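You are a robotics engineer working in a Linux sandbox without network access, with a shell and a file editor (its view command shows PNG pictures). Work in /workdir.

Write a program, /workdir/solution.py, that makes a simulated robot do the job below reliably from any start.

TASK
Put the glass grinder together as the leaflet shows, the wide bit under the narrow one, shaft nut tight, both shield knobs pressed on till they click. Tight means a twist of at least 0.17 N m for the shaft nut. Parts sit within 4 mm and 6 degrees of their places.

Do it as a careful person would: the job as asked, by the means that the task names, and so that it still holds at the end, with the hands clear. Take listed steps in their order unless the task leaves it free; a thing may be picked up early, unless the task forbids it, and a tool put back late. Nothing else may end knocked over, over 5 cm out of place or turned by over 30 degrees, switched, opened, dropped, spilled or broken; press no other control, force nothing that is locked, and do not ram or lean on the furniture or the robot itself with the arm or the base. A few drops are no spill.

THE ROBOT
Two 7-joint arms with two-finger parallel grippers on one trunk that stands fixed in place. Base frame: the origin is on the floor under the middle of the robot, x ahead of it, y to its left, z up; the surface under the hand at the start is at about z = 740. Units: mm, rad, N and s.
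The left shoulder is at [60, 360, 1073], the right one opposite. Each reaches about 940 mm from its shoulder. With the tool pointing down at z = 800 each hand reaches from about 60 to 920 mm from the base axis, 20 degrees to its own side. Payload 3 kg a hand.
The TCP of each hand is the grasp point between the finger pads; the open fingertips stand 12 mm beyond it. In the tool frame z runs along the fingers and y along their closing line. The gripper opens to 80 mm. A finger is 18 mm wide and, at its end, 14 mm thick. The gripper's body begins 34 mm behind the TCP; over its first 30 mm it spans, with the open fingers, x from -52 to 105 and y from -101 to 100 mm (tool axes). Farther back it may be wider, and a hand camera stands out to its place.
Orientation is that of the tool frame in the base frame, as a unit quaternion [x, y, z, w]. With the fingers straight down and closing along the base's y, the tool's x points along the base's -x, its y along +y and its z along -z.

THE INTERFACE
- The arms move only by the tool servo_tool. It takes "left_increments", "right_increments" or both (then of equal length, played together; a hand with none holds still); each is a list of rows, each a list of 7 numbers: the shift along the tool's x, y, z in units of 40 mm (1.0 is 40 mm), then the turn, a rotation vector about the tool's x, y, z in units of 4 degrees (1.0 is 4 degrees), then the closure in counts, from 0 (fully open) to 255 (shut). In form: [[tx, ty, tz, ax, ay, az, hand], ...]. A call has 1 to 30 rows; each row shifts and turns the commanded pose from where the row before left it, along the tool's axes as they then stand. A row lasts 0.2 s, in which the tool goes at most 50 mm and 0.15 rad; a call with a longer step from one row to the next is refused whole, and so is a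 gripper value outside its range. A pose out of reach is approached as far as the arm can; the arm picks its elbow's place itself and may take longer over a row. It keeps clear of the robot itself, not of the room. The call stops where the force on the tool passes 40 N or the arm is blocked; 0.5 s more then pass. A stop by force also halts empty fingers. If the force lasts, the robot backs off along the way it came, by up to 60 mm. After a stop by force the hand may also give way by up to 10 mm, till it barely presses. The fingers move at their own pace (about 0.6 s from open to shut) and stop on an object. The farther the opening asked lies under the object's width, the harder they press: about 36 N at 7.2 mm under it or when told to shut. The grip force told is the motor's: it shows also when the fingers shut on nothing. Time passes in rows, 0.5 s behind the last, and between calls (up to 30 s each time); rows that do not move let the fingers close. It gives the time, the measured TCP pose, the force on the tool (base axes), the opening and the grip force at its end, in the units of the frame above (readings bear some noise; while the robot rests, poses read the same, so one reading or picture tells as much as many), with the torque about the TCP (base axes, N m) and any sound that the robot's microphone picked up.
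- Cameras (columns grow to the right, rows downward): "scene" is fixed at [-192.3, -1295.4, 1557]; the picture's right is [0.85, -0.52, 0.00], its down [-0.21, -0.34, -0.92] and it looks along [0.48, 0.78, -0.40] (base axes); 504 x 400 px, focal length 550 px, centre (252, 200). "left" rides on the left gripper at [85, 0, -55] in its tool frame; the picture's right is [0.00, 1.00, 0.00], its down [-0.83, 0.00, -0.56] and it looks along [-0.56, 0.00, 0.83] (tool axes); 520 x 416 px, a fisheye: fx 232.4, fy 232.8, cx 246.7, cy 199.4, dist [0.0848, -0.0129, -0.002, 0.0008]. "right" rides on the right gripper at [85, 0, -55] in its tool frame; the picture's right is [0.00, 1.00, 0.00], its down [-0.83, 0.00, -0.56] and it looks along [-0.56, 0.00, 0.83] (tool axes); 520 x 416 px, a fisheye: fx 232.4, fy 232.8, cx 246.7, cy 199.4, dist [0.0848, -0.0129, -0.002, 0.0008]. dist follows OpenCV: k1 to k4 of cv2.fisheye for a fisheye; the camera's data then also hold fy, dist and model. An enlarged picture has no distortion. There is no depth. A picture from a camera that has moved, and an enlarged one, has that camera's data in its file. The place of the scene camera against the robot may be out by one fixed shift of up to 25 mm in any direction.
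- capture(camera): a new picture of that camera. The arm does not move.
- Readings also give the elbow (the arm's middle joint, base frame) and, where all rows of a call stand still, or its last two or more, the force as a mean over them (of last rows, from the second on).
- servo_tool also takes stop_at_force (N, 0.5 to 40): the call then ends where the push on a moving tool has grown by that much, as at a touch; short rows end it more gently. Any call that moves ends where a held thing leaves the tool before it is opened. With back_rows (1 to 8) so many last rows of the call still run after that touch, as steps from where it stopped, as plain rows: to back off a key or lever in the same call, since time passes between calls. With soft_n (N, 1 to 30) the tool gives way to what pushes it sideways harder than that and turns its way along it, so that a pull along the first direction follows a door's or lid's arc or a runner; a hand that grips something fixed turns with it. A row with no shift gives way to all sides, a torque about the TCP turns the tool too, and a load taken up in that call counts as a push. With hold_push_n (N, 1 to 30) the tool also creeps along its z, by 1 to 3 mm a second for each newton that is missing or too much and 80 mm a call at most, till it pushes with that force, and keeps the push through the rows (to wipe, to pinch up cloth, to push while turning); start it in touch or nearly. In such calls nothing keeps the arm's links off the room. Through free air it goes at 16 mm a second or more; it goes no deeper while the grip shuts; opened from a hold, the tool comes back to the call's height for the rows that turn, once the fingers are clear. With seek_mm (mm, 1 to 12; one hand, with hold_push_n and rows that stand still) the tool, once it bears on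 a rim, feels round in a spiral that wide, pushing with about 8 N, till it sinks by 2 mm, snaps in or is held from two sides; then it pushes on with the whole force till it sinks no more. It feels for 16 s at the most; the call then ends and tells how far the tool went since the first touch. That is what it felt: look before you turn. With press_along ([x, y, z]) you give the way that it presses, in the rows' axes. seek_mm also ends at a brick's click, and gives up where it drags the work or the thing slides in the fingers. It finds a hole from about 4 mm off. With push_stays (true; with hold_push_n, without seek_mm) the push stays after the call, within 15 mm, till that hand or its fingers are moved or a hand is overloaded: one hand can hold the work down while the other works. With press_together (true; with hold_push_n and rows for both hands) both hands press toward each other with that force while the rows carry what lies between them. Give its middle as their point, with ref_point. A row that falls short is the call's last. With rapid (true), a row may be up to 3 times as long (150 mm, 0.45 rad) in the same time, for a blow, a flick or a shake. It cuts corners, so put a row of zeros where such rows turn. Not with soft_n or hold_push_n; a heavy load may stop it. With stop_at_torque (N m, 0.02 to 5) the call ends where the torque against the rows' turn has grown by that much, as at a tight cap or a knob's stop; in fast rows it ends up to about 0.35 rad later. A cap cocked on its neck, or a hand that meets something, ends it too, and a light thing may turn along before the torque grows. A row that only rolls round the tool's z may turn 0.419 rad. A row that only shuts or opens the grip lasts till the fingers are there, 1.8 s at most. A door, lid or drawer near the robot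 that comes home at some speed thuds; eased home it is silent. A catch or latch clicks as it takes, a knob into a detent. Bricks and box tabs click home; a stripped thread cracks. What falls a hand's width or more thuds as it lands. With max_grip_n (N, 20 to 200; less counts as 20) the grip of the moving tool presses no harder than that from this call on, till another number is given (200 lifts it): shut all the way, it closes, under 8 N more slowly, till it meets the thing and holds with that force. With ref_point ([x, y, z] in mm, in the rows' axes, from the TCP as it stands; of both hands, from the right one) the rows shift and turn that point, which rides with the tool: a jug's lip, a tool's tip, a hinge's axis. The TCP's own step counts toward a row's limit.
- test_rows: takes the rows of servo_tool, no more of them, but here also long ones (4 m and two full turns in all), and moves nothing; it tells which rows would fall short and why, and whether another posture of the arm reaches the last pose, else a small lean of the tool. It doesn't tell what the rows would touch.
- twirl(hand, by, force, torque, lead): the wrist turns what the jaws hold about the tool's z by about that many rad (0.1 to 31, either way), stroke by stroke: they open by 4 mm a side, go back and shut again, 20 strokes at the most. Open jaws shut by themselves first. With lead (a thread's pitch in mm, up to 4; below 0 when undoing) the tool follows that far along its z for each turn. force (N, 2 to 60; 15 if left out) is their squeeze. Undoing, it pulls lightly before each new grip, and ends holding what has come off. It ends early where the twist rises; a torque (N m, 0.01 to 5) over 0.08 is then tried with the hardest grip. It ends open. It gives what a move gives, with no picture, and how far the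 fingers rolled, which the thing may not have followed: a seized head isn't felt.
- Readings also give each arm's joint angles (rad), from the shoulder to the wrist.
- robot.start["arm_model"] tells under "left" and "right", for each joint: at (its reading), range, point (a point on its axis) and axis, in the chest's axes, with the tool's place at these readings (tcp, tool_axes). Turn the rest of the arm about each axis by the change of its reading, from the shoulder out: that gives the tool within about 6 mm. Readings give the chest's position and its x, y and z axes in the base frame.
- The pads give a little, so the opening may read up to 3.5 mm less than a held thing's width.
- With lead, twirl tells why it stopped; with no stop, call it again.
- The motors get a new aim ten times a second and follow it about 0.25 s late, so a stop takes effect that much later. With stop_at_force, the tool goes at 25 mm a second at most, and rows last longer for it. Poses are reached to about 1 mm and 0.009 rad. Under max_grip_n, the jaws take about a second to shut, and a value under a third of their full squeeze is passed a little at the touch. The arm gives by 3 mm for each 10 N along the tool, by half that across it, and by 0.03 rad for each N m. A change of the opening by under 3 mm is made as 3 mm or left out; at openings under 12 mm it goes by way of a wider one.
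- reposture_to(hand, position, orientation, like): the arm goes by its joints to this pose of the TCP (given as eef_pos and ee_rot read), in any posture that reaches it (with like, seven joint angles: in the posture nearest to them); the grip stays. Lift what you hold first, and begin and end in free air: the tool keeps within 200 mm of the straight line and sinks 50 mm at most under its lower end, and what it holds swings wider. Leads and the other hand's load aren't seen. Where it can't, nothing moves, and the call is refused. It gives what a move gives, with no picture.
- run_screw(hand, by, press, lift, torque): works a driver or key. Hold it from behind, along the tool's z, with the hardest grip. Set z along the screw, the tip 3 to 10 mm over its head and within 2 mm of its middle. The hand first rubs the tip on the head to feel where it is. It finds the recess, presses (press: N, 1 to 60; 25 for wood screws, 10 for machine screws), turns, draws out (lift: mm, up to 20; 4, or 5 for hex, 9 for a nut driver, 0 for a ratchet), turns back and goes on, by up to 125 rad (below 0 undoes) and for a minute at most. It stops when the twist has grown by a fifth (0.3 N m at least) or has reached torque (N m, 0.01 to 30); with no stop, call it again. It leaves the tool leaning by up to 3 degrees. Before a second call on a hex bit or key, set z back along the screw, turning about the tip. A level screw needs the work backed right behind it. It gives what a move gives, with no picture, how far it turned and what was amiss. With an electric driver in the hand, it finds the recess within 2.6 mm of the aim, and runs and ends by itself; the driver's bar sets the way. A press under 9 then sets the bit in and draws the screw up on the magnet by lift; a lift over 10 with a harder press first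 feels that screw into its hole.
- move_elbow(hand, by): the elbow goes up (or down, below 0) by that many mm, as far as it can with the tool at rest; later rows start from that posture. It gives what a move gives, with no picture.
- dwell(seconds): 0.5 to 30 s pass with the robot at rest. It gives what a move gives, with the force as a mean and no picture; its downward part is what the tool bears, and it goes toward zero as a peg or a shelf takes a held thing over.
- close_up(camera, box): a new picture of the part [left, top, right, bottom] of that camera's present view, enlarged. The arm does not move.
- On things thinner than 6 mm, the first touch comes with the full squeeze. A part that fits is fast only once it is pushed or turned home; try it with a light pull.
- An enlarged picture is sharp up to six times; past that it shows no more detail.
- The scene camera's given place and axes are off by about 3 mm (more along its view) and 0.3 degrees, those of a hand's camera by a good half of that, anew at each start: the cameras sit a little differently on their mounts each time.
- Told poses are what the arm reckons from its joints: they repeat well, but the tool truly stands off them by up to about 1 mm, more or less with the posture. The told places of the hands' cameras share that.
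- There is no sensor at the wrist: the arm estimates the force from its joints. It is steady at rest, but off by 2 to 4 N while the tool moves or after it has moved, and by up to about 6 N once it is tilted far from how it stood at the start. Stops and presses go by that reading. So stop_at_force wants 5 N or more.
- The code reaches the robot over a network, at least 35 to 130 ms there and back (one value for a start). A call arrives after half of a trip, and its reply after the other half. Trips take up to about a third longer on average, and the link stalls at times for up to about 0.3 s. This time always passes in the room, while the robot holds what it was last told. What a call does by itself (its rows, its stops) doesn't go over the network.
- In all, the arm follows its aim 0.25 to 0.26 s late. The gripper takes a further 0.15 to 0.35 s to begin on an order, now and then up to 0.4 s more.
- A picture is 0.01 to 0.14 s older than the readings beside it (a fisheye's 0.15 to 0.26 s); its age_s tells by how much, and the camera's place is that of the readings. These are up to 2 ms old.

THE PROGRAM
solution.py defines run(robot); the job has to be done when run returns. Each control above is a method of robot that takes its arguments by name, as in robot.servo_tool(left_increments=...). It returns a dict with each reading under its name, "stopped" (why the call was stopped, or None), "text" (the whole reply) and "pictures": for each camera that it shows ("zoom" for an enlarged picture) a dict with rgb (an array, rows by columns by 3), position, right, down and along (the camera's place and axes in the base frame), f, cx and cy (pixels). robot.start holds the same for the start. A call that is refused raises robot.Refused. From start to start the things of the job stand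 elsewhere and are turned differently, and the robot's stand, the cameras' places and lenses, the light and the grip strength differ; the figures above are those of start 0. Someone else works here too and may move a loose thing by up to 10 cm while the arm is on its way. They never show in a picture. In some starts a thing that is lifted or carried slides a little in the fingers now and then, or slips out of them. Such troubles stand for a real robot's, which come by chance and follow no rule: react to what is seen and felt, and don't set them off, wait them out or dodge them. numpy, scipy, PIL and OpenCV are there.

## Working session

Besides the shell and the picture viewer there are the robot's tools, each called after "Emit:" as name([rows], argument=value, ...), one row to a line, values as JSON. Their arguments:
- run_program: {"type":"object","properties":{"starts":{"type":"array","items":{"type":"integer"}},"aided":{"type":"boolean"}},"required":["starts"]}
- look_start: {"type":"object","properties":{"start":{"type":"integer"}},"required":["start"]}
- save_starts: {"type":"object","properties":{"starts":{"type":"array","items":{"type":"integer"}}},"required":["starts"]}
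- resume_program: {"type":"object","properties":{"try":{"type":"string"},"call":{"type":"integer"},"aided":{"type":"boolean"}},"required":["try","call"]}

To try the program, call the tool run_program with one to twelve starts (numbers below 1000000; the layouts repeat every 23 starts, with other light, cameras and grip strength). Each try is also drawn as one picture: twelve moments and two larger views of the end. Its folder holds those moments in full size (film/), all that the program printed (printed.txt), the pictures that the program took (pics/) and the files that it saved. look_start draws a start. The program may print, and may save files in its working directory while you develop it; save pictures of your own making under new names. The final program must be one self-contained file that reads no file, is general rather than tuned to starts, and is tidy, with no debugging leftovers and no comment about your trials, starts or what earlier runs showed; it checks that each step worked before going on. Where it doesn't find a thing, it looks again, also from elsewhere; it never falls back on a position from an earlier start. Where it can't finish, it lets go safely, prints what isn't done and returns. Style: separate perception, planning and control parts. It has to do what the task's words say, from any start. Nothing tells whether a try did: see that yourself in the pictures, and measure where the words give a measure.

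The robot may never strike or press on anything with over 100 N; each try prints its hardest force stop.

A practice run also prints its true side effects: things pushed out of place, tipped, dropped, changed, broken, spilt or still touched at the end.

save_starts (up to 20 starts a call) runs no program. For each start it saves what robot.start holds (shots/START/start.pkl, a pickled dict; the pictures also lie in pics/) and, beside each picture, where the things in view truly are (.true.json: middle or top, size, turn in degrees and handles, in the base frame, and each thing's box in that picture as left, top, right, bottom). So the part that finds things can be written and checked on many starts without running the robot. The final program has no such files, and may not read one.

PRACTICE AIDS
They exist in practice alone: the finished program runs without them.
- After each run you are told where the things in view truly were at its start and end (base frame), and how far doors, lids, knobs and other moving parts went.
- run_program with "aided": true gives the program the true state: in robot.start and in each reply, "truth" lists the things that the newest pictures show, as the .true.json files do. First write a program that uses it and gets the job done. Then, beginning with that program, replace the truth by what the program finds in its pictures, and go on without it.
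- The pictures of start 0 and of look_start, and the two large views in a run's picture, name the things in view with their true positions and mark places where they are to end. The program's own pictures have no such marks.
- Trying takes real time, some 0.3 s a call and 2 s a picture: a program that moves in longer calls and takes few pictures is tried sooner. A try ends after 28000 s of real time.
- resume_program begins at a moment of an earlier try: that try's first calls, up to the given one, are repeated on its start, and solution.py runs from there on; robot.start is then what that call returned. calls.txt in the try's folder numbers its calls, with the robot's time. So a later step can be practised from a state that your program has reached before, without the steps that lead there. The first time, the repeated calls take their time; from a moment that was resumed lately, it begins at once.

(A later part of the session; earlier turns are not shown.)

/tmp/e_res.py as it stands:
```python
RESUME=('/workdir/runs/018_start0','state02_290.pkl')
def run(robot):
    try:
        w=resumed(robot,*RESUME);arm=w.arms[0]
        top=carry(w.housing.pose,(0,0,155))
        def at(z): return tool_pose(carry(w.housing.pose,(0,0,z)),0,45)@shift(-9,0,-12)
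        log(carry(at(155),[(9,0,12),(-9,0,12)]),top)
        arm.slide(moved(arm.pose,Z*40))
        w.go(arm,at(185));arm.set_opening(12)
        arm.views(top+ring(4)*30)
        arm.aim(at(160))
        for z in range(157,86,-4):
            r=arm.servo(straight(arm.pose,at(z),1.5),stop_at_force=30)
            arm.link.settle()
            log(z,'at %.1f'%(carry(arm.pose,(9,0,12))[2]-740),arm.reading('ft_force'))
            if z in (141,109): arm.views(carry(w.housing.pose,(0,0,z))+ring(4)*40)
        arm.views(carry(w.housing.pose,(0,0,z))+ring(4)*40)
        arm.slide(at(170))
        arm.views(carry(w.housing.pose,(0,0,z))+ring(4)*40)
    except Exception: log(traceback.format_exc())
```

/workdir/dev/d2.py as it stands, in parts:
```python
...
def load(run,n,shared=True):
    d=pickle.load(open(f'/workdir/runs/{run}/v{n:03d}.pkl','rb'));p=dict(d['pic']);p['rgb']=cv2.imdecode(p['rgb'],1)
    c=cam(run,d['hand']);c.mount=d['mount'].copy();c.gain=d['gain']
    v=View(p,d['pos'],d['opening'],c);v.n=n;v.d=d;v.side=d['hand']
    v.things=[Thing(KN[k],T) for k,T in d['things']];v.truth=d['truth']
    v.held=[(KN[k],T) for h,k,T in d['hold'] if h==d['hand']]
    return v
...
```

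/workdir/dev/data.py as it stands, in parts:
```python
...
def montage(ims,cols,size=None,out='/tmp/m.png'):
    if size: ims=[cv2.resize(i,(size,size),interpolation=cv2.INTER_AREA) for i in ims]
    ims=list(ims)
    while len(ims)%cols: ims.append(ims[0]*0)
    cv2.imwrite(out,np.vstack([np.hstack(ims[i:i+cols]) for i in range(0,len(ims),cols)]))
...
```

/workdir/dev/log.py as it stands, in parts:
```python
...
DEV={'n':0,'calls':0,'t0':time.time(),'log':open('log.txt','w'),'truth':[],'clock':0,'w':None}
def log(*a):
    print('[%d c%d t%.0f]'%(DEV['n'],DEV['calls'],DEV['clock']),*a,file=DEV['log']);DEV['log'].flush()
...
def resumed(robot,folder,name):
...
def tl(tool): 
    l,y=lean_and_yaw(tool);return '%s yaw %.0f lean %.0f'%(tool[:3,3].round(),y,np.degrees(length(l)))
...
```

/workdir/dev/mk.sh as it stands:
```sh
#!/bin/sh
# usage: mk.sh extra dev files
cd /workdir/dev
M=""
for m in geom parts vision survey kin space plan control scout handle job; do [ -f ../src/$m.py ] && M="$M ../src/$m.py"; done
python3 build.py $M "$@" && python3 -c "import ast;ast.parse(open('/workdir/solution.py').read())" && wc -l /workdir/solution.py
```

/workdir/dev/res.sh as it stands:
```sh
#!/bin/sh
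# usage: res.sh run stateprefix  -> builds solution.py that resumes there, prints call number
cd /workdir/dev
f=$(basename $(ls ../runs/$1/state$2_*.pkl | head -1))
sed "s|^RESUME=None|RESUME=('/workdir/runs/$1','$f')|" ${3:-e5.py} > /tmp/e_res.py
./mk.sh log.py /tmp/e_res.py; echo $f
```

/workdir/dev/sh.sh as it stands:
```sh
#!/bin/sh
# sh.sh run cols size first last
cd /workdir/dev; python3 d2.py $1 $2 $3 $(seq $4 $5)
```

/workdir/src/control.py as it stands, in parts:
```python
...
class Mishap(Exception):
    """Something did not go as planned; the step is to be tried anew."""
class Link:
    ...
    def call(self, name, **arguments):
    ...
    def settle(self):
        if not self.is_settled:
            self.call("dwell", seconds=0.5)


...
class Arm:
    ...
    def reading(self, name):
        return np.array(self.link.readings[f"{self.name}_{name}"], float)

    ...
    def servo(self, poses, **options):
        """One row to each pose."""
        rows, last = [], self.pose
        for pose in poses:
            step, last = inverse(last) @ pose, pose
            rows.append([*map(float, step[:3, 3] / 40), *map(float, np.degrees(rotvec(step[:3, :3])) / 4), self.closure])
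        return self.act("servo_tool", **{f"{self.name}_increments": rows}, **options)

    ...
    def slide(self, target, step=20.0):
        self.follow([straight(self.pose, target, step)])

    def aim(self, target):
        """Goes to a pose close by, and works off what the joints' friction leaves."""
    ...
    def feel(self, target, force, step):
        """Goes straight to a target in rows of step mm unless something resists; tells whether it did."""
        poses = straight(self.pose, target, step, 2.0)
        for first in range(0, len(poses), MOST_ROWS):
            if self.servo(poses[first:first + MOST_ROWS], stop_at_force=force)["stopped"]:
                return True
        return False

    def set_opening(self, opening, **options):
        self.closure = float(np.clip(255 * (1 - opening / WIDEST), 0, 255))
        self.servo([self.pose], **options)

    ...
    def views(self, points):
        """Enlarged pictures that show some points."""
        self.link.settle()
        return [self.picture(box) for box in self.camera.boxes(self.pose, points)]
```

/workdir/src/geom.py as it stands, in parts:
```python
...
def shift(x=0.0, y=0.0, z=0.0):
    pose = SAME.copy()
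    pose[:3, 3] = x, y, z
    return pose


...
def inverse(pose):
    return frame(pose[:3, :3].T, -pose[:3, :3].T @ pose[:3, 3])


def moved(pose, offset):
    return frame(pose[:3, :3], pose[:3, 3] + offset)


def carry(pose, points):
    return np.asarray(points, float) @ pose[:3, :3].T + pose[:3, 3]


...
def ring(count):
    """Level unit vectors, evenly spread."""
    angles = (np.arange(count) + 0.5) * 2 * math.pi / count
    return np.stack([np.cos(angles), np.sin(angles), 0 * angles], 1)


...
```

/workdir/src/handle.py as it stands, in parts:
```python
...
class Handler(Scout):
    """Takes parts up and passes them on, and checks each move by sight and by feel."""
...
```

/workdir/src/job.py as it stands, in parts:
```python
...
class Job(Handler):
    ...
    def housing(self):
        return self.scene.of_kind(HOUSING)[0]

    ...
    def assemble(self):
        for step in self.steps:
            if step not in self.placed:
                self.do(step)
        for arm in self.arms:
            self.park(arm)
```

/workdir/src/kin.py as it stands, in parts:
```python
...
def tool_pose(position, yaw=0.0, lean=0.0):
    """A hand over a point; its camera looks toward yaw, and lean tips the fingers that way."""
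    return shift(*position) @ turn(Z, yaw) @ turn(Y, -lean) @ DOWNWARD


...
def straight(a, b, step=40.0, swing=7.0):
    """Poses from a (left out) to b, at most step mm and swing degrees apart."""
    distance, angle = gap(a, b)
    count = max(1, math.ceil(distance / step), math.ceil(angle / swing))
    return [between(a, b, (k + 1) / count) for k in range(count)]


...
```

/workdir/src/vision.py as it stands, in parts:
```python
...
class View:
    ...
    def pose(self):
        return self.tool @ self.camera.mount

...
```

```bash
cd /workdir; cut -c1-300 runs/019_start0/log.txt | grep -v "^  "; dev/sh.sh 019_start0 3 -520 70 75
```

```text
[70 c290 t0] [[666.27 185.45 896.16]
 [679.   185.45 908.89]] [666.27 185.45 896.16]
[71 c306 t496] 157 at 158.8 [-2.3  1.8  1.6]
[71 c308 t498] 153 at 154.7 [-1.9  1.6  5.6]
[71 c310 t501] 149 at 152.8 [0.  2.5 9.2]
[71 c312 t504] 145 at 151.9 [ 4.1  2.9 21. ]
[71 c313 t506]    servo_tool left {'stop_at_force': 30} [665.5, 184.7, 906.5] F [-0.1, 1.6, 3.7] w 11.7 0.1 stops so far: 1, the hardest at 40 N|stopped in row 7 (left hand): the force on the tool passed its limit at 40 N (the readings are from after the stop); the commanded pose is now the measured
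[71 c314 t507] 141 at 151.7 [-0.2  2.3  3.2]
[72 c316 t510]    servo_tool left {'stop_at_force': 30} [667.9, 185.3, 905.3] F [4.6, 2.8, 26.3] w 11.7 0.5 stops so far: 1, the hardest at 40 N
[72 c317 t511] 137 at 150.4 [ 4.2  2.6 26.2]
[72 c318 t513]    servo_tool left {'stop_at_force': 30} [668.4, 185.4, 904.9] F [-0.7, 1.9, 6.1] w 11.7 0.1 stops so far: 2, the hardest at 44 N|stopped in row 7 (left hand): the force on the tool passed its limit at 44 N (the readings are from after the stop); the commanded pose is now the measured
[72 c319 t514] 133 at 150.2 [-1.1  2.   5.4]
[72 c320 t517]    servo_tool left {'stop_at_force': 30} [670.8, 185.6, 904.1] F [-0.5, 1.6, 7.5] w 11.7 0.1 stops so far: 2, the hardest at 44 N|stopped in row 13 (left hand): the force on the tool changed by as much as was asked; the commanded pose now lies on the row's line, as far along as the to
[72 c321 t518] 129 at 149.3 [-0.6  1.7  7.1]
[72 c322 t522]    servo_tool left {'stop_at_force': 30} [670.6, 185.0, 903.8] F [-1.7, 3.2, 7.9] w 11.7 0.0 stops so far: 2, the hardest at 44 N|stopped in row 13 (left hand): the force on the tool changed by as much as was asked; the commanded pose now lies on the row's line, as far along as the to
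[72 c323 t523] 125 at 149.0 [-1.6  3.1  7.6]
[72 c324 t526]    servo_tool left {'stop_at_force': 30} [671.4, 185.8, 903.5] F [-0.7, 0.9, 8.3] w 11.7 0.1 stops so far: 2, the hardest at 44 N|stopped in row 13 (left hand): the force on the tool changed by as much as was asked; the commanded pose now lies on the row's line, as far along as the to
[72 c325 t527] 121 at 148.9 [-1.8  1.4  8.3]
[72 c326 t530]    servo_tool left {'stop_at_force': 30} [671.9, 186.2, 903.2] F [1.0, 3.6, 8.1] w 11.9 1.0 stops so far: 2, the hardest at 44 N|stopped in row 12 (left hand): the force on the tool changed by as much as was asked; the commanded pose now lies on the row's line, as far along as the too
[72 c327 t531] 117 at 148.3 [0.8 3.6 8. ]
[72 c328 t534]    servo_tool left {'stop_at_force': 30} [674.3, 186.4, 901.0] F [0.4, 2.6, 6.1] w 11.7 0.5 stops so far: 2, the hardest at 44 N|stopped in row 14 (left hand): the force on the tool changed by as much as was asked; the commanded pose now lies on the row's line, as far along as the too
[72 c329 t536] 113 at 146.3 [0.  2.5 6.5]
[72 c330 t539]    servo_tool left {'stop_at_force': 30} [675.4, 186.4, 899.6] F [-0.3, 1.5, 6.8] w 12.1 0.9 stops so far: 2, the hardest at 44 N|stopped in row 13 (left hand): the force on the tool changed by as much as was asked; the commanded pose now lies on the row's line, as far along as the to
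[72 c331 t540] 109 at 144.7 [-0.4  1.5  6.5]
[73 c333 t543]    servo_tool left {'stop_at_force': 30} [676.1, 186.2, 899.1] F [-2.2, 2.2, 8.5] w 12.1 1.2 stops so far: 2, the hardest at 44 N|stopped in row 13 (left hand): the force on the tool changed by as much as was asked; the commanded pose now lies on the row's line, as far along as the to
[73 c334 t544] 105 at 144.3 [-1.5  2.4  7.6]
[73 c335 t547]    servo_tool left {'stop_at_force': 30} [676.7, 186.2, 898.0] F [-1.6, 1.9, 8.6] w 12.1 0.9 stops so far: 2, the hardest at 44 N|stopped in row 13 (left hand): the force on the tool changed by as much as was asked; the commanded pose now lies on the row's line, as far along as the to
[73 c336 t548] 101 at 143.1 [-1.5  1.9  8.5]
[73 c337 t548] MISHAP servo_tool was refused: the rows must be a list of 1 to 30 entries
[73 c337 t548] Traceback (most recent call last):
Refused: the rows must be a list of 1 to 30 entries

During handling of the above exception, another exception occurred:

Traceback (most recent call last):
<run_path>.Mishap: servo_tool was refused: the rows must be a list of 1 to 30 entries
Traceback (most recent call last):
  File "/workdir/dev/d2.py", line 36, in <module>
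    show(sys.argv[1],[int(a) for a in sys.argv[4:]],int(sys.argv[2]),abs(int(sys.argv[3])),int(sys.argv[3])>0)
    ~~~~^^^^^^^^^^^^^^^^^^^^^^^^^^^^^^^^^^^^^^^^^^^^^^^^^^^^^^^^^^^^^^^^^^^^^^^^^^^^^^^^^^^^^^^^^^^^^^^^^^^^^^
  File "/workdir/dev/d2.py", line 22, in show
    v=load(run,n)
  File "/workdir/dev/d2.py", line 11, in load
    d=pickle.load(open(f'/workdir/runs/{run}/v{n:03d}.pkl','rb'));p=dict(d['pic']);p['rgb']=cv2.imdecode(p['rgb'],1)
                  ~~~~^^^^^^^^^^^^^^^^^^^^^^^^^^^^^^^^^^^^^^^^^^
FileNotFoundError: [Errno 2] No such file or directory: '/workdir/runs/019_start0/v073.pkl'
```

```bash
cd /workdir; dev/sh.sh 019_start0 3 -520 70 72; grep -m1 "changed by as much" runs/019_start0/log.txt | cut -c150-
```

```text
ped in row 13 (left hand): the force on the tool changed by as much as was asked; the commanded pose now lies on the row's line, as far along as the tool got
```

View /tmp/m.png

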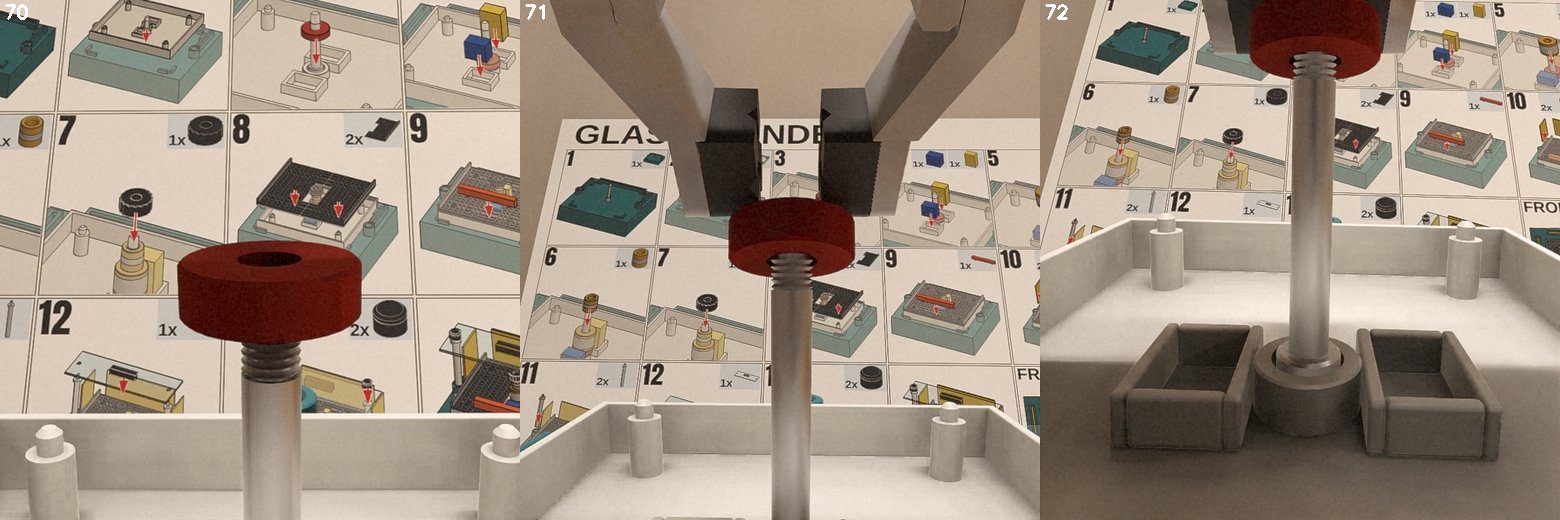

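```bash
cd /workdir/dev; cat > crop.py <<'EOF'
from d2 import *
# crop.py run n cx cy half [n cx cy half ...]  (coordinates in the turned picture)
a=sys.argv[2:];ims=[]
for i in range(0,len(a),4):
    n,x,y,h=map(int,a[i:i+4]);v=load(sys.argv[1],n);im=(255*(v.rgb[::-1,::-1,::-1]/255.)**.6).astype(np.uint8)
    ims.append(cv2.resize(im[max(y-h,0):max(y-h,0)+2*h,x-h:x+h],(520,520),interpolation=cv2.INTER_CUBIC))
montage(ims,3)
EOF
python3 crop.py 019_start0 70 270 310 110 71 272 235 90 72 275 60 90; grep -o '"name": "shaft seal"[^}]*}' ../shots/0/pics/*.true.json | head -2; python3 - <<'EOF'
import pickle
for n in (70,71,72):
    d=pickle.load(open(f'/workdir/runs/019_start0/v{n:03d}.pkl','rb'));print([t for t in d['truth'] if 'seal' in t['name']])
EOF
```

```text
../shots/0/pics/000_left.true.json:"name": "shaft seal", "centre": [400.0, 170.0, 744.0], "size": [24.0, 24.0, 8.0], "yaw": -33.0, "tilt": 0, "foot_top_z": [740.0, 747.0], "box": [170, -3, 189, 16]}
../shots/0/pics/000_right.true.json:"name": "shaft seal", "centre": [400.0, 170.0, 744.0], "size": [24.0, 24.0, 8.0], "yaw": -33.0, "tilt": 0, "foot_top_z": [740.0, 747.0], "box": [444, 60, 460, 79]}
[{'name': 'shaft seal', 'centre': [665.0, 185.0, 891.0], 'size': [24.0, 24.0, 8.0], 'yaw': -8.0, 'tilt': 1, 'foot_top_z': [887.0, 895.0]}]
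[{'name': 'shaft seal', 'centre': [665.0, 185.0, 888.0], 'size': [24.0, 24.0, 8.0], 'yaw': -9.0, 'tilt': 16, 'foot_top_z': [880.0, 896.0]}]
[{'name': 'shaft seal', 'centre': [665.0, 185.0, 886.0], 'size': [24.0, 24.0, 8.0], 'yaw': -9.0, 'tilt': 12, 'foot_top_z': [880.0, 893.0]}]
```

View /tmp/m.png

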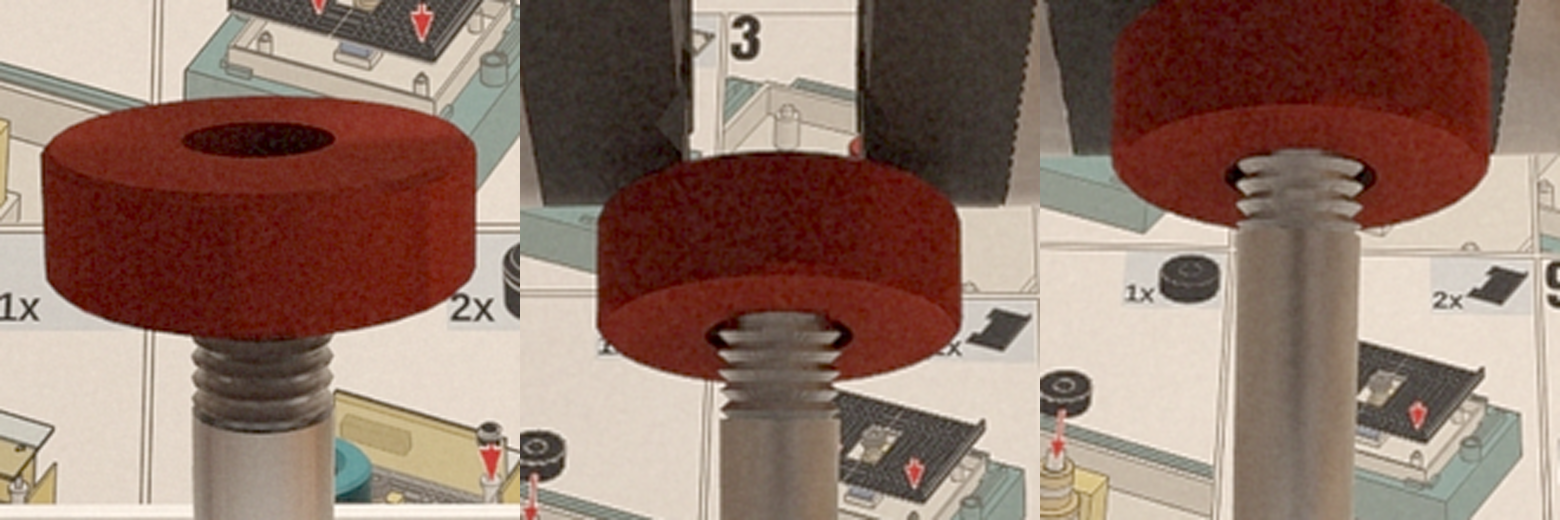

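```bash
cd /workdir/dev; cat > e6.py <<'EOF'
RESUME=None
def run(robot):
    try:
        w=resumed(robot,*RESUME);arm=w.arms[0]
        top=carry(w.housing.pose,(0,0,155))
        def at(z): return tool_pose(carry(w.housing.pose,(0,0,z+12)),-166,0)
        arm.slide(at(170));arm.set_opening(11)
        arm.aim(at(160))
        for z in range(157,105,-3):
            r=arm.servo(straight(arm.pose,at(z),1.5),stop_at_force=20)
            arm.link.settle()
            log(z,'at %.1f'%(carry(arm.pose,(0,0,12))[2]-741),arm.pose[:2,3],arm.reading('ft_force'))
            if z in (148,139,106) or r['stopped']:
                arm.views(carry(w.housing.pose,(0,0,z))+ring(4)*30);log([(t['centre'],t['tilt']) for t in DEV['truth'] if 'seal' in t['name']])
            if r['stopped']: break
        arm.slide(at(170))
        arm.views(carry(w.housing.pose,(0,0,z))+ring(4)*40)
    except Exception: log(traceback.format_exc())
EOF
./res.sh 018_start0 02 e6.py
```

```text
2343 /workdir/solution.py
state02_290.pkl
```

Emit:
resume_program(try="018_start0", call=290, aided=true)

```text
start 0: the program ran to its end; ended at 502 s after 28 calls; force stops 1, the hardest at 42 N; side effects: none; picture: runs/020_start0/film.png
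truly, at the start (base frame, mm): grinder housing middle [665.0, 190.0, 815.0], turned -1.0 degrees; water tray middle [564.0, 450.0, 755.0], turned 41.0 degrees; work grid middle [765.0, 392.0, 748.0], turned 8.0 degrees; work grid middle [780.0, 605.0, 748.0], turned -29.0 degrees; shaft seal middle [400.0, 170.0, 744.0], turned -33.0 degrees; wide grinding bit middle [585.0, -269.0, 752.0], turned 155.0 degrees; narrow grinding bit middle [544.0, -246.0, 750.0], turned 91.0 degrees; wick sponge middle [805.0, -13.0, 761.0], turned -162.0 degrees; filler block middle [744.0, -119.0, 752.0], turned 79.0 degrees; straight fence middle [700.0, 13.0, 759.0], turned -161.0 degrees; wide splash guard middle [856.0, -191.0, 794.0], turned 3.0 degrees; narrow splash guard middle [850.0, -101.0, 794.0], turned 3.0 degrees; shield post middle [673.0, -129.0, 818.0], turned -91.0 degrees; narrow splash guard middle [853.0, -146.0, 794.0], turned 3.0 degrees; shield post middle [672.0, -184.0, 818.0], turned -91.0 degrees; eye shield middle [563.0, 656.0, 750.0], turned -177.0 degrees
truly, at the end (base frame, mm): grinder housing middle [665.0, 190.0, 815.0], turned -1.0 degrees; water tray middle [665.0, 185.0, 825.0], turned -1.0 degrees; work grid middle [765.0, 392.0, 748.0], turned 8.0 degrees; work grid middle [780.0, 605.0, 748.0], turned -29.0 degrees; shaft seal middle [665.0, 185.0, 882.0], turned -8.0 degrees; wide grinding bit middle [585.0, -269.0, 752.0], turned 155.0 degrees; narrow grinding bit middle [544.0, -246.0, 750.0], turned 91.0 degrees; wick sponge middle [805.0, -13.0, 761.0], turned -162.0 degrees; filler block middle [744.0, -119.0, 752.0], turned 79.0 degrees; straight fence middle [700.0, 13.0, 759.0], turned -161.0 degrees; wide splash guard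 middle [856.0, -191.0, 794.0], turned 3.0 degrees; narrow splash guard middle [850.0, -101.0, 794.0], turned 3.0 degrees; shield post middle [673.0, -129.0, 818.0], turned -91.0 degrees; narrow splash guard middle [853.0, -146.0, 794.0], turned 3.0 degrees; shield post middle [672.0, -184.0, 818.0], turned -91.0 degrees; eye shield middle [563.0, 656.0, 750.0], turned -177.0 degrees
```

```bash
cd /workdir; cut -c1-300 runs/020_start0/log.txt | grep -v "^  "
```

```text
[70 c298 t482] 157 at 157.8 [666.3 185.6] [-0.9  0.4  0.6]
[70 c300 t484] 154 at 154.1 [666.5 185.5] [-1.6  1.   1.5]
[70 c302 t486] 151 at 154.0 [666.7 185.4] [-2.   2.9  6.3]
[70 c304 t488] 148 at 152.5 [666.9 185.3] [-5.5  3.5 15.5]
[71 c305 t488] [([665.0, 185.0, 889.0], 0)]
[71 c307 t491] 145 at 145.8 [666.2 185.2] [-2.7  3.2 15.3]
[71 c309 t494] 142 at 145.7 [666.5 185.4] [-8.1  3.4 23. ]
[71 c311 t496] 139 at 145.6 [666.4 185.2] [-13.4   4.8  33.6]
[72 c312 t496] [([665.0, 185.0, 882.0], 0)]
[72 c313 t498]    servo_tool left {'stop_at_force': 20} [668.1, 185.6, 898.5] F [-3.5, 2.1, 3.3] w 10.9 0.7 stops so far: 1, the hardest at 42 N|stopped in row 3 (left hand): the force on the tool passed its limit at 42 N (the readings are from after the stop); the commanded pose is now the measured
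[72 c314 t499] 136 at 145.5 [668.  185.6] [-2.6  2.2  2.8]
[73 c315 t499] [([665.0, 185.0, 882.0], 1)]
[73 c316 t500]    servo_tool left {} [665.9, 184.8, 922.4] F [-2.7, 0.7, 0.6] w 10.7 0.0 stops so far: 1, the hardest at 42 N
```

```bash
cd /workdir/dev; cat > e6.py <<'EOF'
RESUME=None
def seal(arm,tag):
    arm.views(arm.pose[:3,3]-Z*25+ring(4)*30);log(tag,arm.pose[:3,3],arm.opening,arm.reading('ft_force'),[(t['centre'],t['tilt']) for t in DEV['truth'] if 'seal' in t['name']])
def lower(self,arm,pose,drop=0):
    tool=moved(pose,Z*(65-21))@inverse(arm.hold)
    seal(arm,'hover')
    arm.aim(moved(tool,Z*0.5));seal(arm,'+0.5')
    arm.slide(moved(tool,-Z*1));seal(arm,'-1')
    arm.load=None;arm.set_opening(27);seal(arm,'open')
    arm.link.call('dwell',seconds=5);seal(arm,'later')
    raise Mishap('end')
Handler.lower=lower
def run(robot):
    try:
        w=resumed(robot,*RESUME);w.assemble()
    except Exception: log(traceback.format_exc())
EOF
./res.sh 016_start0 01 e6.py
```

```text
2341 /workdir/solution.py
state01_253.pkl
```

Emit:
resume_program(try="016_start0", call=253, aided=true)

```text
start 0: the program ran to its end; ended at 471 s after 47 calls; force stops 0; side effects: none; picture: runs/021_start0/film.png
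truly, at the start (base frame, mm): grinder housing middle [665.0, 190.0, 815.0], turned -1.0 degrees; water tray middle [564.0, 450.0, 755.0], turned 41.0 degrees; work grid middle [765.0, 392.0, 748.0], turned 8.0 degrees; work grid middle [780.0, 605.0, 748.0], turned -29.0 degrees; shaft seal middle [400.0, 170.0, 744.0], turned -33.0 degrees; wide grinding bit middle [585.0, -269.0, 752.0], turned 155.0 degrees; narrow grinding bit middle [544.0, -246.0, 750.0], turned 91.0 degrees; wick sponge middle [805.0, -13.0, 761.0], turned -162.0 degrees; filler block middle [744.0, -119.0, 752.0], turned 79.0 degrees; straight fence middle [700.0, 13.0, 759.0], turned -161.0 degrees; wide splash guard middle [856.0, -191.0, 794.0], turned 3.0 degrees; narrow splash guard middle [850.0, -101.0, 794.0], turned 3.0 degrees; shield post middle [673.0, -129.0, 818.0], turned -91.0 degrees; narrow splash guard middle [853.0, -146.0, 794.0], turned 3.0 degrees; shield post middle [672.0, -184.0, 818.0], turned -91.0 degrees; eye shield middle [563.0, 656.0, 750.0], turned -177.0 degrees
truly, at the end (base frame, mm): grinder housing middle [665.0, 190.0, 815.0], turned -1.0 degrees; water tray middle [665.0, 185.0, 825.0], turned -1.0 degrees; work grid middle [765.0, 392.0, 748.0], turned 8.0 degrees; work grid middle [780.0, 605.0, 748.0], turned -29.0 degrees; shaft seal middle [666.0, 186.0, 893.0], turned -10.0 degrees; wide grinding bit middle [585.0, -269.0, 752.0], turned 155.0 degrees; narrow grinding bit middle [544.0, -246.0, 750.0], turned 91.0 degrees; wick sponge middle [805.0, -13.0, 761.0], turned -162.0 degrees; filler block middle [744.0, -119.0, 752.0], turned 79.0 degrees; straight fence middle [700.0, 13.0, 759.0], turned -161.0 degrees; wide splash guard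 middle [856.0, -191.0, 794.0], turned 3.0 degrees; narrow splash guard middle [850.0, -101.0, 794.0], turned 3.0 degrees; shield post middle [673.0, -129.0, 818.0], turned -91.0 degrees; narrow splash guard middle [853.0, -146.0, 794.0], turned 3.0 degrees; shield post middle [672.0, -184.0, 818.0], turned -91.0 degrees; eye shield middle [563.0, 656.0, 750.0], turned -177.0 degrees
```

```bash
cd /workdir; cut -c1-300 runs/021_start0/log.txt | grep -v "^  " | tail -12
```

```text
[69 c280 t449]    assembly d [-0.   0.1 -0.1 -0.  -0.   0. ] err [1.  0.3 1. ] tr(yaw -1.0 tilt 0) s 0.02 [68] 0.0s
[69 c280 t449]    grip 22.3 2.3
[69 c280 t449]    held shaft seal d(tool) [-0.  -0.   0.  -0.  -0.1  0. ] err [ 0.7 -0.2  0.7] tr(yaw -13.0 tilt 1) s 0.84 [68] 0.0s
[70 c285 t454] hover [666.3 185.2 907.5] 22.3 [-0.9  1.   0.3] [([666.0, 186.0, 896.0], 1)]
[71 c292 t460] +0.5 [666.7 185.3 905.5] 22.3 [-1.3  1.2  1.7] [([666.0, 186.0, 895.0], 0)]
[72 c295 t462] -1 [666.8 185.4 903.5] 22.1 [0.  1.3 0.7] [([666.0, 186.0, 893.0], 5)]
[73 c298 t465] open [666.8 185.4 903.5] 27.0 [-0.4  1.6  0.5] [([666.0, 186.0, 893.0], 5)]
[74 c300 t470] later [666.9 185.4 903.5] 27.0 [-0.5  1.5  0.5] [([666.0, 186.0, 893.0], 5)]
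[74 c300 t470] MISHAP end
[74 c300 t470] Traceback (most recent call last):
<run_path>.Mishap: end
```

```bash
cd /workdir/dev; python3 crop.py 020_start0 71 260 260 160 72 260 260 160 73 260 260 160; cat ../runs/020_start0/calls.txt | tail -2
```

```text
317 501.3 s dwell
318 501.5 s close_up
```

View /tmp/m.png

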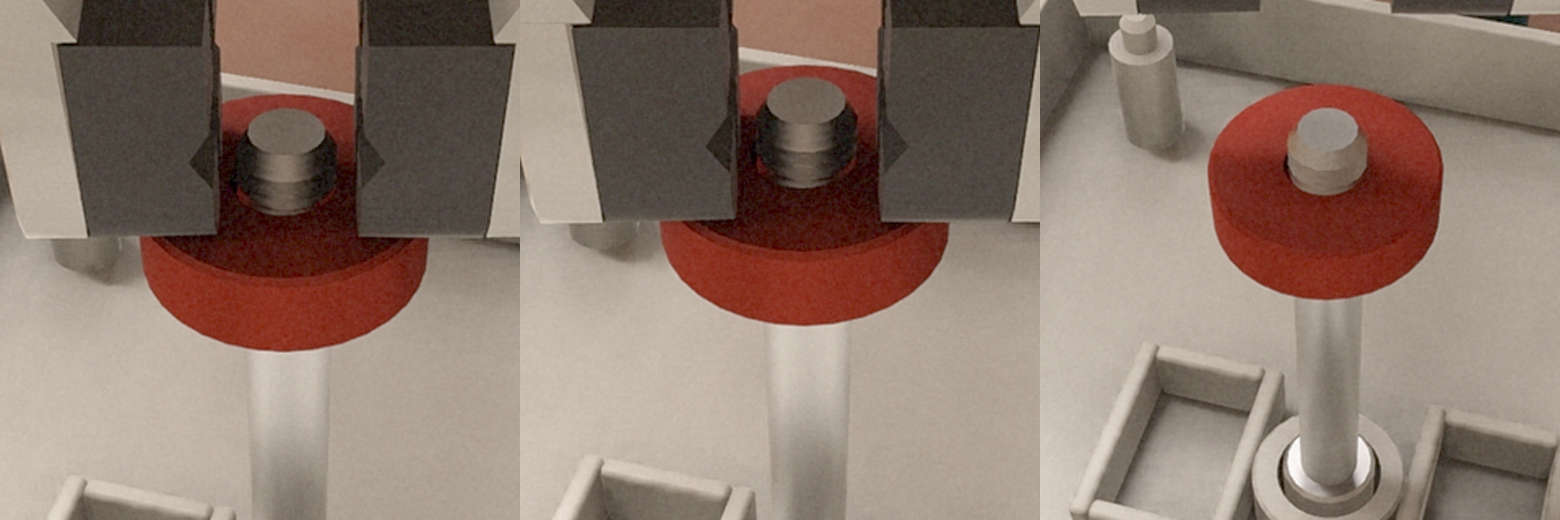

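```bash
cd /workdir/dev; cat > e6.py <<'EOF'
RESUME=None
def seal(arm,tag):
    arm.views(arm.pose[:3,3]-Z*25+ring(4)*30);log(tag,arm.pose[:3,3],arm.opening,arm.reading('ft_force'),[(t['centre'],t['tilt']) for t in DEV['truth'] if 'seal' in t['name']])
def run(robot):
    try:
        w=resumed(robot,*RESUME);arm=w.arms[0];arm.closure=255*(1-11/80.1)
        def at(z): return tool_pose(carry(w.housing.pose,(0,0,z+12)),-166,0)
        arm.aim(at(148));seal(arm,'hover')
        arm.servo([arm.pose]*2,hold_push_n=8,seek_mm=2);seal(arm,'seek')
        arm.slide(moved(arm.pose,Z*5));seal(arm,'up')
    except Exception: log(traceback.format_exc())
EOF
./res.sh 018_start0 02 e6.py
```

```text
2336 /workdir/solution.py
state02_290.pkl
```

Emit:
resume_program(try="020_start0", call=318, aided=true)

```text
start 0: the program ran to its end; ended at 531 s after 15 calls; force stops 1, the hardest at 42 N; side effects: none; picture: runs/022_start0/film.png
truly, at the start (base frame, mm): grinder housing middle [665.0, 190.0, 815.0], turned -1.0 degrees; water tray middle [564.0, 450.0, 755.0], turned 41.0 degrees; work grid middle [765.0, 392.0, 748.0], turned 8.0 degrees; work grid middle [780.0, 605.0, 748.0], turned -29.0 degrees; shaft seal middle [400.0, 170.0, 744.0], turned -33.0 degrees; wide grinding bit middle [585.0, -269.0, 752.0], turned 155.0 degrees; narrow grinding bit middle [544.0, -246.0, 750.0], turned 91.0 degrees; wick sponge middle [805.0, -13.0, 761.0], turned -162.0 degrees; filler block middle [744.0, -119.0, 752.0], turned 79.0 degrees; straight fence middle [700.0, 13.0, 759.0], turned -161.0 degrees; wide splash guard middle [856.0, -191.0, 794.0], turned 3.0 degrees; narrow splash guard middle [850.0, -101.0, 794.0], turned 3.0 degrees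; shield post middle [673.0, -129.0, 818.0], turned -91.0 degrees; narrow splash guard middle [853.0, -146.0, 794.0], turned 3.0 degrees; shield post middle [672.0, -184.0, 818.0], turned -91.0 degrees; eye shield middle [563.0, 656.0, 750.0], turned -177.0 degrees
truly, at the end (base frame, mm): grinder housing middle [665.0, 190.0, 815.0], turned -1.0 degrees; water tray middle [665.0, 185.0, 825.0], turned -1.0 degrees; work grid middle [765.0, 392.0, 748.0], turned 8.0 degrees; work grid middle [780.0, 605.0, 748.0], turned -29.0 degrees; shaft seal middle [665.0, 185.0, 877.0], turned -13.0 degrees; wide grinding bit middle [585.0, -269.0, 752.0], turned 155.0 degrees; narrow grinding bit middle [544.0, -246.0, 750.0], turned 91.0 degrees; wick sponge middle [805.0, -13.0, 761.0], turned -162.0 degrees; filler block middle [744.0, -119.0, 752.0], turned 79.0 degrees; straight fence middle [700.0, 13.0, 759.0], turned -161.0 degrees; wide splash guard middle [856.0, -191.0, 794.0], turned 3.0 degrees; narrow splash guard middle [850.0, -101.0, 794.0], turned 3.0 degrees; shield post middle [673.0, -129.0, 818.0], turned -91.0 degrees; narrow splash guard middle [853.0, -146.0, 794.0], turned 3.0 degrees; shield post middle [672.0, -184.0, 818.0], turned -91.0 degrees; eye shield middle [563.0, 656.0, 750.0], turned -177.0 degrees
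```

```bash
cd /workdir; cut -c1-600 runs/022_start0/log.txt | grep -v "^  " | tail -12
```

```text
[70 c291 t503]    servo_tool left {} [666.6, 185.1, 901.3] F [-2.5, 0.6, 1.0] w 10.7 0.1 stops so far: 1, the hardest at 42 N
[70 c293 t505]    servo_tool left {} [665.9, 185.1, 901.2] F [-2.3, 1.4, 1.2] w 10.7 0.1 stops so far: 1, the hardest at 42 N
[70 c295 t507]    servo_tool left {} [665.9, 185.6, 901.3] F [-1.4, 2.5, 0.0] w 10.7 0.0 stops so far: 1, the hardest at 42 N
[70 c297 t509]    servo_tool left {} [666.7, 185.6, 901.3] F [-2.4, 0.3, 0.6] w 10.7 0.1 stops so far: 1, the hardest at 42 N
[71 c299 t510] hover [666.6 185.4 901.1] 10.7 [-2.7  0.2  0.7] [([665.0, 185.0, 882.0], 1)]
[71 c300 t527]    servo_tool left {'hold_push_n': 8, 'seek_mm': 2} [666.6, 185.3, 893.6] F [-5.6, -1.5, 9.3] w 10.9 0.4 the left tool went since the first touch: [-0.2, 0.0, -4.7]|stops so far: 1, the hardest at 42 N
[72 c302 t528] seek [666.6 185.3 893.6] 10.9 [-5.6 -1.5  9.8] [([665.0, 185.0, 877.0], 0)]
[72 c303 t530]    servo_tool left {} [666.9, 185.7, 894.4] F [-2.4, 1.8, 1.0] w 10.7 0.1 stops so far: 1, the hardest at 42 N
[73 c305 t531] up [666.9 185.6 894.8] 10.7 [-2.5  1.8  0.9] [([665.0, 185.0, 877.0], 0)]
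```

```bash
cd /workdir/dev; cat > e6.py <<'EOF'
RESUME=None
def seal(arm,tag):
    arm.views(arm.pose[:3,3]-Z*25+ring(4)*30);log(tag,arm.pose[:3,3],arm.opening,arm.reading('ft_force'),[(t['centre'],t['tilt']) for t in DEV['truth'] if 'seal' in t['name']])
def run(robot):
    try:
        w=resumed(robot,*RESUME);arm=w.arms[0];arm.closure=255*(1-11/80.1)
        for k in range(16):
            r=arm.servo(straight(arm.pose,moved(arm.pose,-Z*3),1.0),stop_at_force=20)
            log(k,arm.pose[:3,3],arm.reading('ft_force'))
            if arm.pose[2,3]<862 or r['stopped'] or arm.reading('ft_force')[2]>30: break
        seal(arm,'end')
        arm.slide(moved(arm.pose,Z*15));seal(arm,'up')
    except Exception: log(traceback.format_exc())
EOF
./res.sh 018_start0 02 e6.py; tail -1 ../runs/022_start0/calls.txt
```

```text
2338 /workdir/solution.py
state02_290.pkl
333 531.0 s close_up
```

Emit:
resume_program(try="022_start0", call=333, aided=true)

```text
start 0: the program ran to its end; ended at 553 s after 20 calls; force stops 0; side effects: none; picture: runs/023_start0/film.png
truly, at the start (base frame, mm): grinder housing middle [665.0, 190.0, 815.0], turned -1.0 degrees; water tray middle [564.0, 450.0, 755.0], turned 41.0 degrees; work grid middle [765.0, 392.0, 748.0], turned 8.0 degrees; work grid middle [780.0, 605.0, 748.0], turned -29.0 degrees; shaft seal middle [400.0, 170.0, 744.0], turned -33.0 degrees; wide grinding bit middle [585.0, -269.0, 752.0], turned 155.0 degrees; narrow grinding bit middle [544.0, -246.0, 750.0], turned 91.0 degrees; wick sponge middle [805.0, -13.0, 761.0], turned -162.0 degrees; filler block middle [744.0, -119.0, 752.0], turned 79.0 degrees; straight fence middle [700.0, 13.0, 759.0], turned -161.0 degrees; wide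 splash guard middle [856.0, -191.0, 794.0], turned 3.0 degrees; narrow splash guard middle [850.0, -101.0, 794.0], turned 3.0 degrees; shield post middle [673.0, -129.0, 818.0], turned -91.0 degrees; narrow splash guard middle [853.0, -146.0, 794.0], turned 3.0 degrees; shield post middle [672.0, -184.0, 818.0], turned -91.0 degrees; eye shield middle [563.0, 656.0, 750.0], turned -177.0 degrees
truly, at the end (base frame, mm): grinder housing middle [665.0, 190.0, 815.0], turned -1.0 degrees; water tray middle [665.0, 185.0, 825.0], turned -1.0 degrees; work grid middle [765.0, 392.0, 748.0], turned 8.0 degrees; work grid middle [780.0, 605.0, 748.0], turned -29.0 degrees; shaft seal middle [665.0, 185.0, 842.0], turned -13.0 degrees; wide grinding bit middle [585.0, -269.0, 752.0], turned 155.0 degrees; narrow grinding bit middle [544.0, -246.0, 750.0], turned 91.0 degrees; wick sponge middle [805.0, -13.0, 761.0], turned -162.0 degrees; filler block middle [744.0, -119.0, 752.0], turned 79.0 degrees; straight fence middle [700.0, 13.0, 759.0], turned -161.0 degrees; wide splash guard middle [856.0, -191.0, 794.0], turned 3.0 degrees; narrow splash guard middle [850.0, -101.0, 794.0], turned 3.0 degrees; shield post middle [673.0, -129.0, 818.0], turned -91.0 degrees; narrow splash guard middle [853.0, -146.0, 794.0], turned 3.0 degrees; shield post middle [672.0, -184.0, 818.0], turned -91.0 degrees; eye shield middle [563.0, 656.0, 750.0], turned -177.0 degrees
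```

```bash
cd /workdir; cut -c1-200 runs/023_start0/log.txt | grep -v "^  \|servo_tool" | tail -22
```

```text
[70 c291 t532] 0 [666.8 185.4 893.7] [-3.   1.2  4.4]
[70 c292 t533] 1 [666.8 185.4 893.7] [-5.5  2.2  9.9]
[70 c293 t535] 2 [666.8 185.4 893.6] [-7.9  2.9 15.5]
[70 c294 t536] 3 [666.7 185.4 891.7] [-8.7  2.3 20.2]
[70 c295 t537] 4 [666.7 185.6 889.4] [-9.1  2.6 19. ]
[70 c296 t538] 5 [666.8 185.5 886.2] [-8.9  3.1 21.2]
[70 c297 t539] 6 [666.8 185.4 883.6] [-8.7  4.  19.5]
[70 c298 t541] 7 [666.6 185.4 880.7] [-8.4  4.1 18.4]
[70 c299 t542] 8 [666.7 185.4 877.2] [-7.4  3.3 18.3]
[70 c300 t543] 9 [666.6 185.2 874. ] [-8.8  2.8 19.9]
[70 c301 t544] 10 [666.7 185.5 871.2] [-9.5  3.4 19.3]
[70 c302 t546] 11 [666.7 185.3 867.8] [-9.9  4.8 20.2]
[70 c303 t547] 12 [666.6 185.4 865.4] [-9.3  3.2 19.1]
[70 c304 t548] 13 [666.6 185.6 862.5] [-9.4  3.1 20.1]
[70 c305 t549] 14 [666.8 185.4 859.1] [-7.7  4.1 18.5]
[71 c307 t550] end [666.8 185.4 858.9] 10.9 [-7.1  4.  17.5] [([665.0, 185.0, 842.0], 0)]
[72 c310 t553] up [667.8 185.6 864.2] 10.7 [-1.5  1.8  1.1] [([665.0, 185.0, 842.0], 0)]
```

```bash
cd /workdir/dev; cat > e6.py <<'EOF'
RESUME=None
def seal(arm,tag):
    arm.views(arm.pose[:3,3]-Z*15+ring(4)*30);log(tag,arm.pose[:3,3],arm.opening,arm.reading('ft_force'),[(t['centre'],t['tilt']) for t in DEV['truth'] if 'seal' in t['name']])
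def run(robot):
    try:
        w=resumed(robot,*RESUME);arm=w.arms[0];arm.closure=255*(1-11/80.1)
        for k in range(8):
            r=arm.servo(straight(arm.pose,moved(arm.pose,-Z*min(8,arm.pose[2,3]-858)),1.0),soft_n=2)
            log(k,arm.pose[:3,3],arm.reading('ft_force'),tl(arm.pose))
            if arm.pose[2,3]<860 or r['stopped'] or arm.reading('ft_force')[2]>30: break
        seal(arm,'end')
        z=arm.pose[2,3]-741-12-4
        arm.feel(moved(arm.pose,Z*70),30,5);seal(arm,'up')
        def at(z): return tool_pose(carry(w.housing.pose,(0,0,z)),0,45)@shift(-3,0,-5)
        arm.set_opening(34)
        arm.slide(moved(arm.pose,Z*30));arm.slide(at(175));arm.slide(at(z+20));arm.aim(at(z));seal(arm,'around')
        arm.set_opening(17);seal(arm,'held')
        for k in range(7):
            r=arm.servo(straight(arm.pose,moved(arm.pose,-Z*4),1.0),soft_n=2)
            log(k,arm.pose[:3,3],arm.reading('ft_force'),tl(arm.pose),arm.opening)
            if r['stopped'] or arm.reading('ft_force')[2]>30: break
        seal(arm,'end')
        arm.servo(straight(arm.pose,moved(arm.pose,Z*8),2.0))
        arm.set_opening(34);seal(arm,'open')
    except Exception: log(traceback.format_exc())
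EOF
./res.sh 018_start0 02 e6.py
```

```text
2350 /workdir/solution.py
state02_290.pkl
```

Emit:
resume_program(try="022_start0", call=333, aided=true)

```text
start 0: the program ran to its end; ended at 561 s after 16 calls; force stops 0; side effects: grinder base is still touched; picture: runs/024_start0/film.png
truly, at the start (base frame, mm): grinder housing middle [665.0, 190.0, 815.0], turned -1.0 degrees; water tray middle [564.0, 450.0, 755.0], turned 41.0 degrees; work grid middle [765.0, 392.0, 748.0], turned 8.0 degrees; work grid middle [780.0, 605.0, 748.0], turned -29.0 degrees; shaft seal middle [400.0, 170.0, 744.0], turned -33.0 degrees; wide grinding bit middle [585.0, -269.0, 752.0], turned 155.0 degrees; narrow grinding bit middle [544.0, -246.0, 750.0], turned 91.0 degrees; wick sponge middle [805.0, -13.0, 761.0], turned -162.0 degrees; filler block middle [744.0, -119.0, 752.0], turned 79.0 degrees; straight fence middle [700.0, 13.0, 759.0], turned -161.0 degrees; wide splash guard middle [856.0, -191.0, 794.0], turned 3.0 degrees; narrow splash guard middle [850.0, -101.0, 794.0], turned 3.0 degrees; shield post middle [673.0, -129.0, 818.0], turned -91.0 degrees; narrow splash guard middle [853.0, -146.0, 794.0], turned 3.0 degrees; shield post middle [672.0, -184.0, 818.0], turned -91.0 degrees; eye shield middle [563.0, 656.0, 750.0], turned -177.0 degrees
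truly, at the end (base frame, mm): grinder housing middle [665.0, 190.0, 815.0], turned -1.0 degrees; water tray middle [665.0, 185.0, 825.0], turned -1.0 degrees; work grid middle [765.0, 392.0, 748.0], turned 8.0 degrees; work grid middle [780.0, 605.0, 748.0], turned -29.0 degrees; shaft seal middle [665.0, 185.0, 842.0], turned -13.0 degrees; wide grinding bit middle [585.0, -269.0, 752.0], turned 155.0 degrees; narrow grinding bit middle [544.0, -246.0, 750.0], turned 91.0 degrees; wick sponge middle [805.0, -13.0, 761.0], turned -162.0 degrees; filler block middle [744.0, -119.0, 752.0], turned 79.0 degrees; straight fence middle [700.0, 13.0, 759.0], turned -161.0 degrees; wide splash guard middle [856.0, -191.0, 794.0], turned 3.0 degrees; narrow splash guard middle [850.0, -101.0, 794.0], turned 3.0 degrees; shield post middle [673.0, -129.0, 818.0], turned -91.0 degrees; narrow splash guard middle [853.0, -146.0, 794.0], turned 3.0 degrees; shield post middle [672.0, -184.0, 818.0], turned -91.0 degrees; eye shield middle [563.0, 656.0, 750.0], turned -177.0 degrees
```

```bash
cd /workdir; cut -c1-200 runs/024_start0/log.txt | grep -v "^  \|servo_tool" | tail -32;  grep stopped runs/024_start0/log.txt | cut -c1-400
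```

```text
[70 c291 t533] 0 [666.7 185.5 893.6] [-7.   2.5 14.8] [667. 186. 894.] yaw -167 lean 0
[70 c292 t535] 1 [666.5 185.3 885.6] [-1.2  0.  13.5] [666. 185. 886.] yaw -167 lean 0
[70 c293 t538] 2 [666.7 185.5 877.9] [-1.6 -0.5 14.7] [667. 186. 878.] yaw -167 lean 0
[70 c294 t540] 3 [666.7 185.3 869.9] [-0.6  2.  13.1] [667. 185. 870.] yaw -167 lean 0
[70 c295 t542] 4 [666.6 185.4 862.2] [-1.   1.3 13.6] [667. 185. 862.] yaw -167 lean 1
[70 c296 t544] 5 [666.8 185.7 858.5] [-1.1  1.4 14.4] [667. 186. 858.] yaw -167 lean 1
[71 c298 t545] end [666.7 185.6 858.4] 10.9 [-0.8  1.4 14.2] [([665.0, 185.0, 842.0], 0)]
[72 c301 t549] up [664.8 186.2 920.2] 10.7 [-1.9  1.7  0.9] [([665.0, 185.0, 842.0], 0)]
[72 c306 t561] MISHAP the left arm did not get through: out of reach
[72 c306 t561] Traceback (most recent call last):
<run_path>.Mishap: the left arm did not get through: out of reach

    raise Mishap(f"the {self.name} arm did not get through: {stopped or 'out of reach'}")
```

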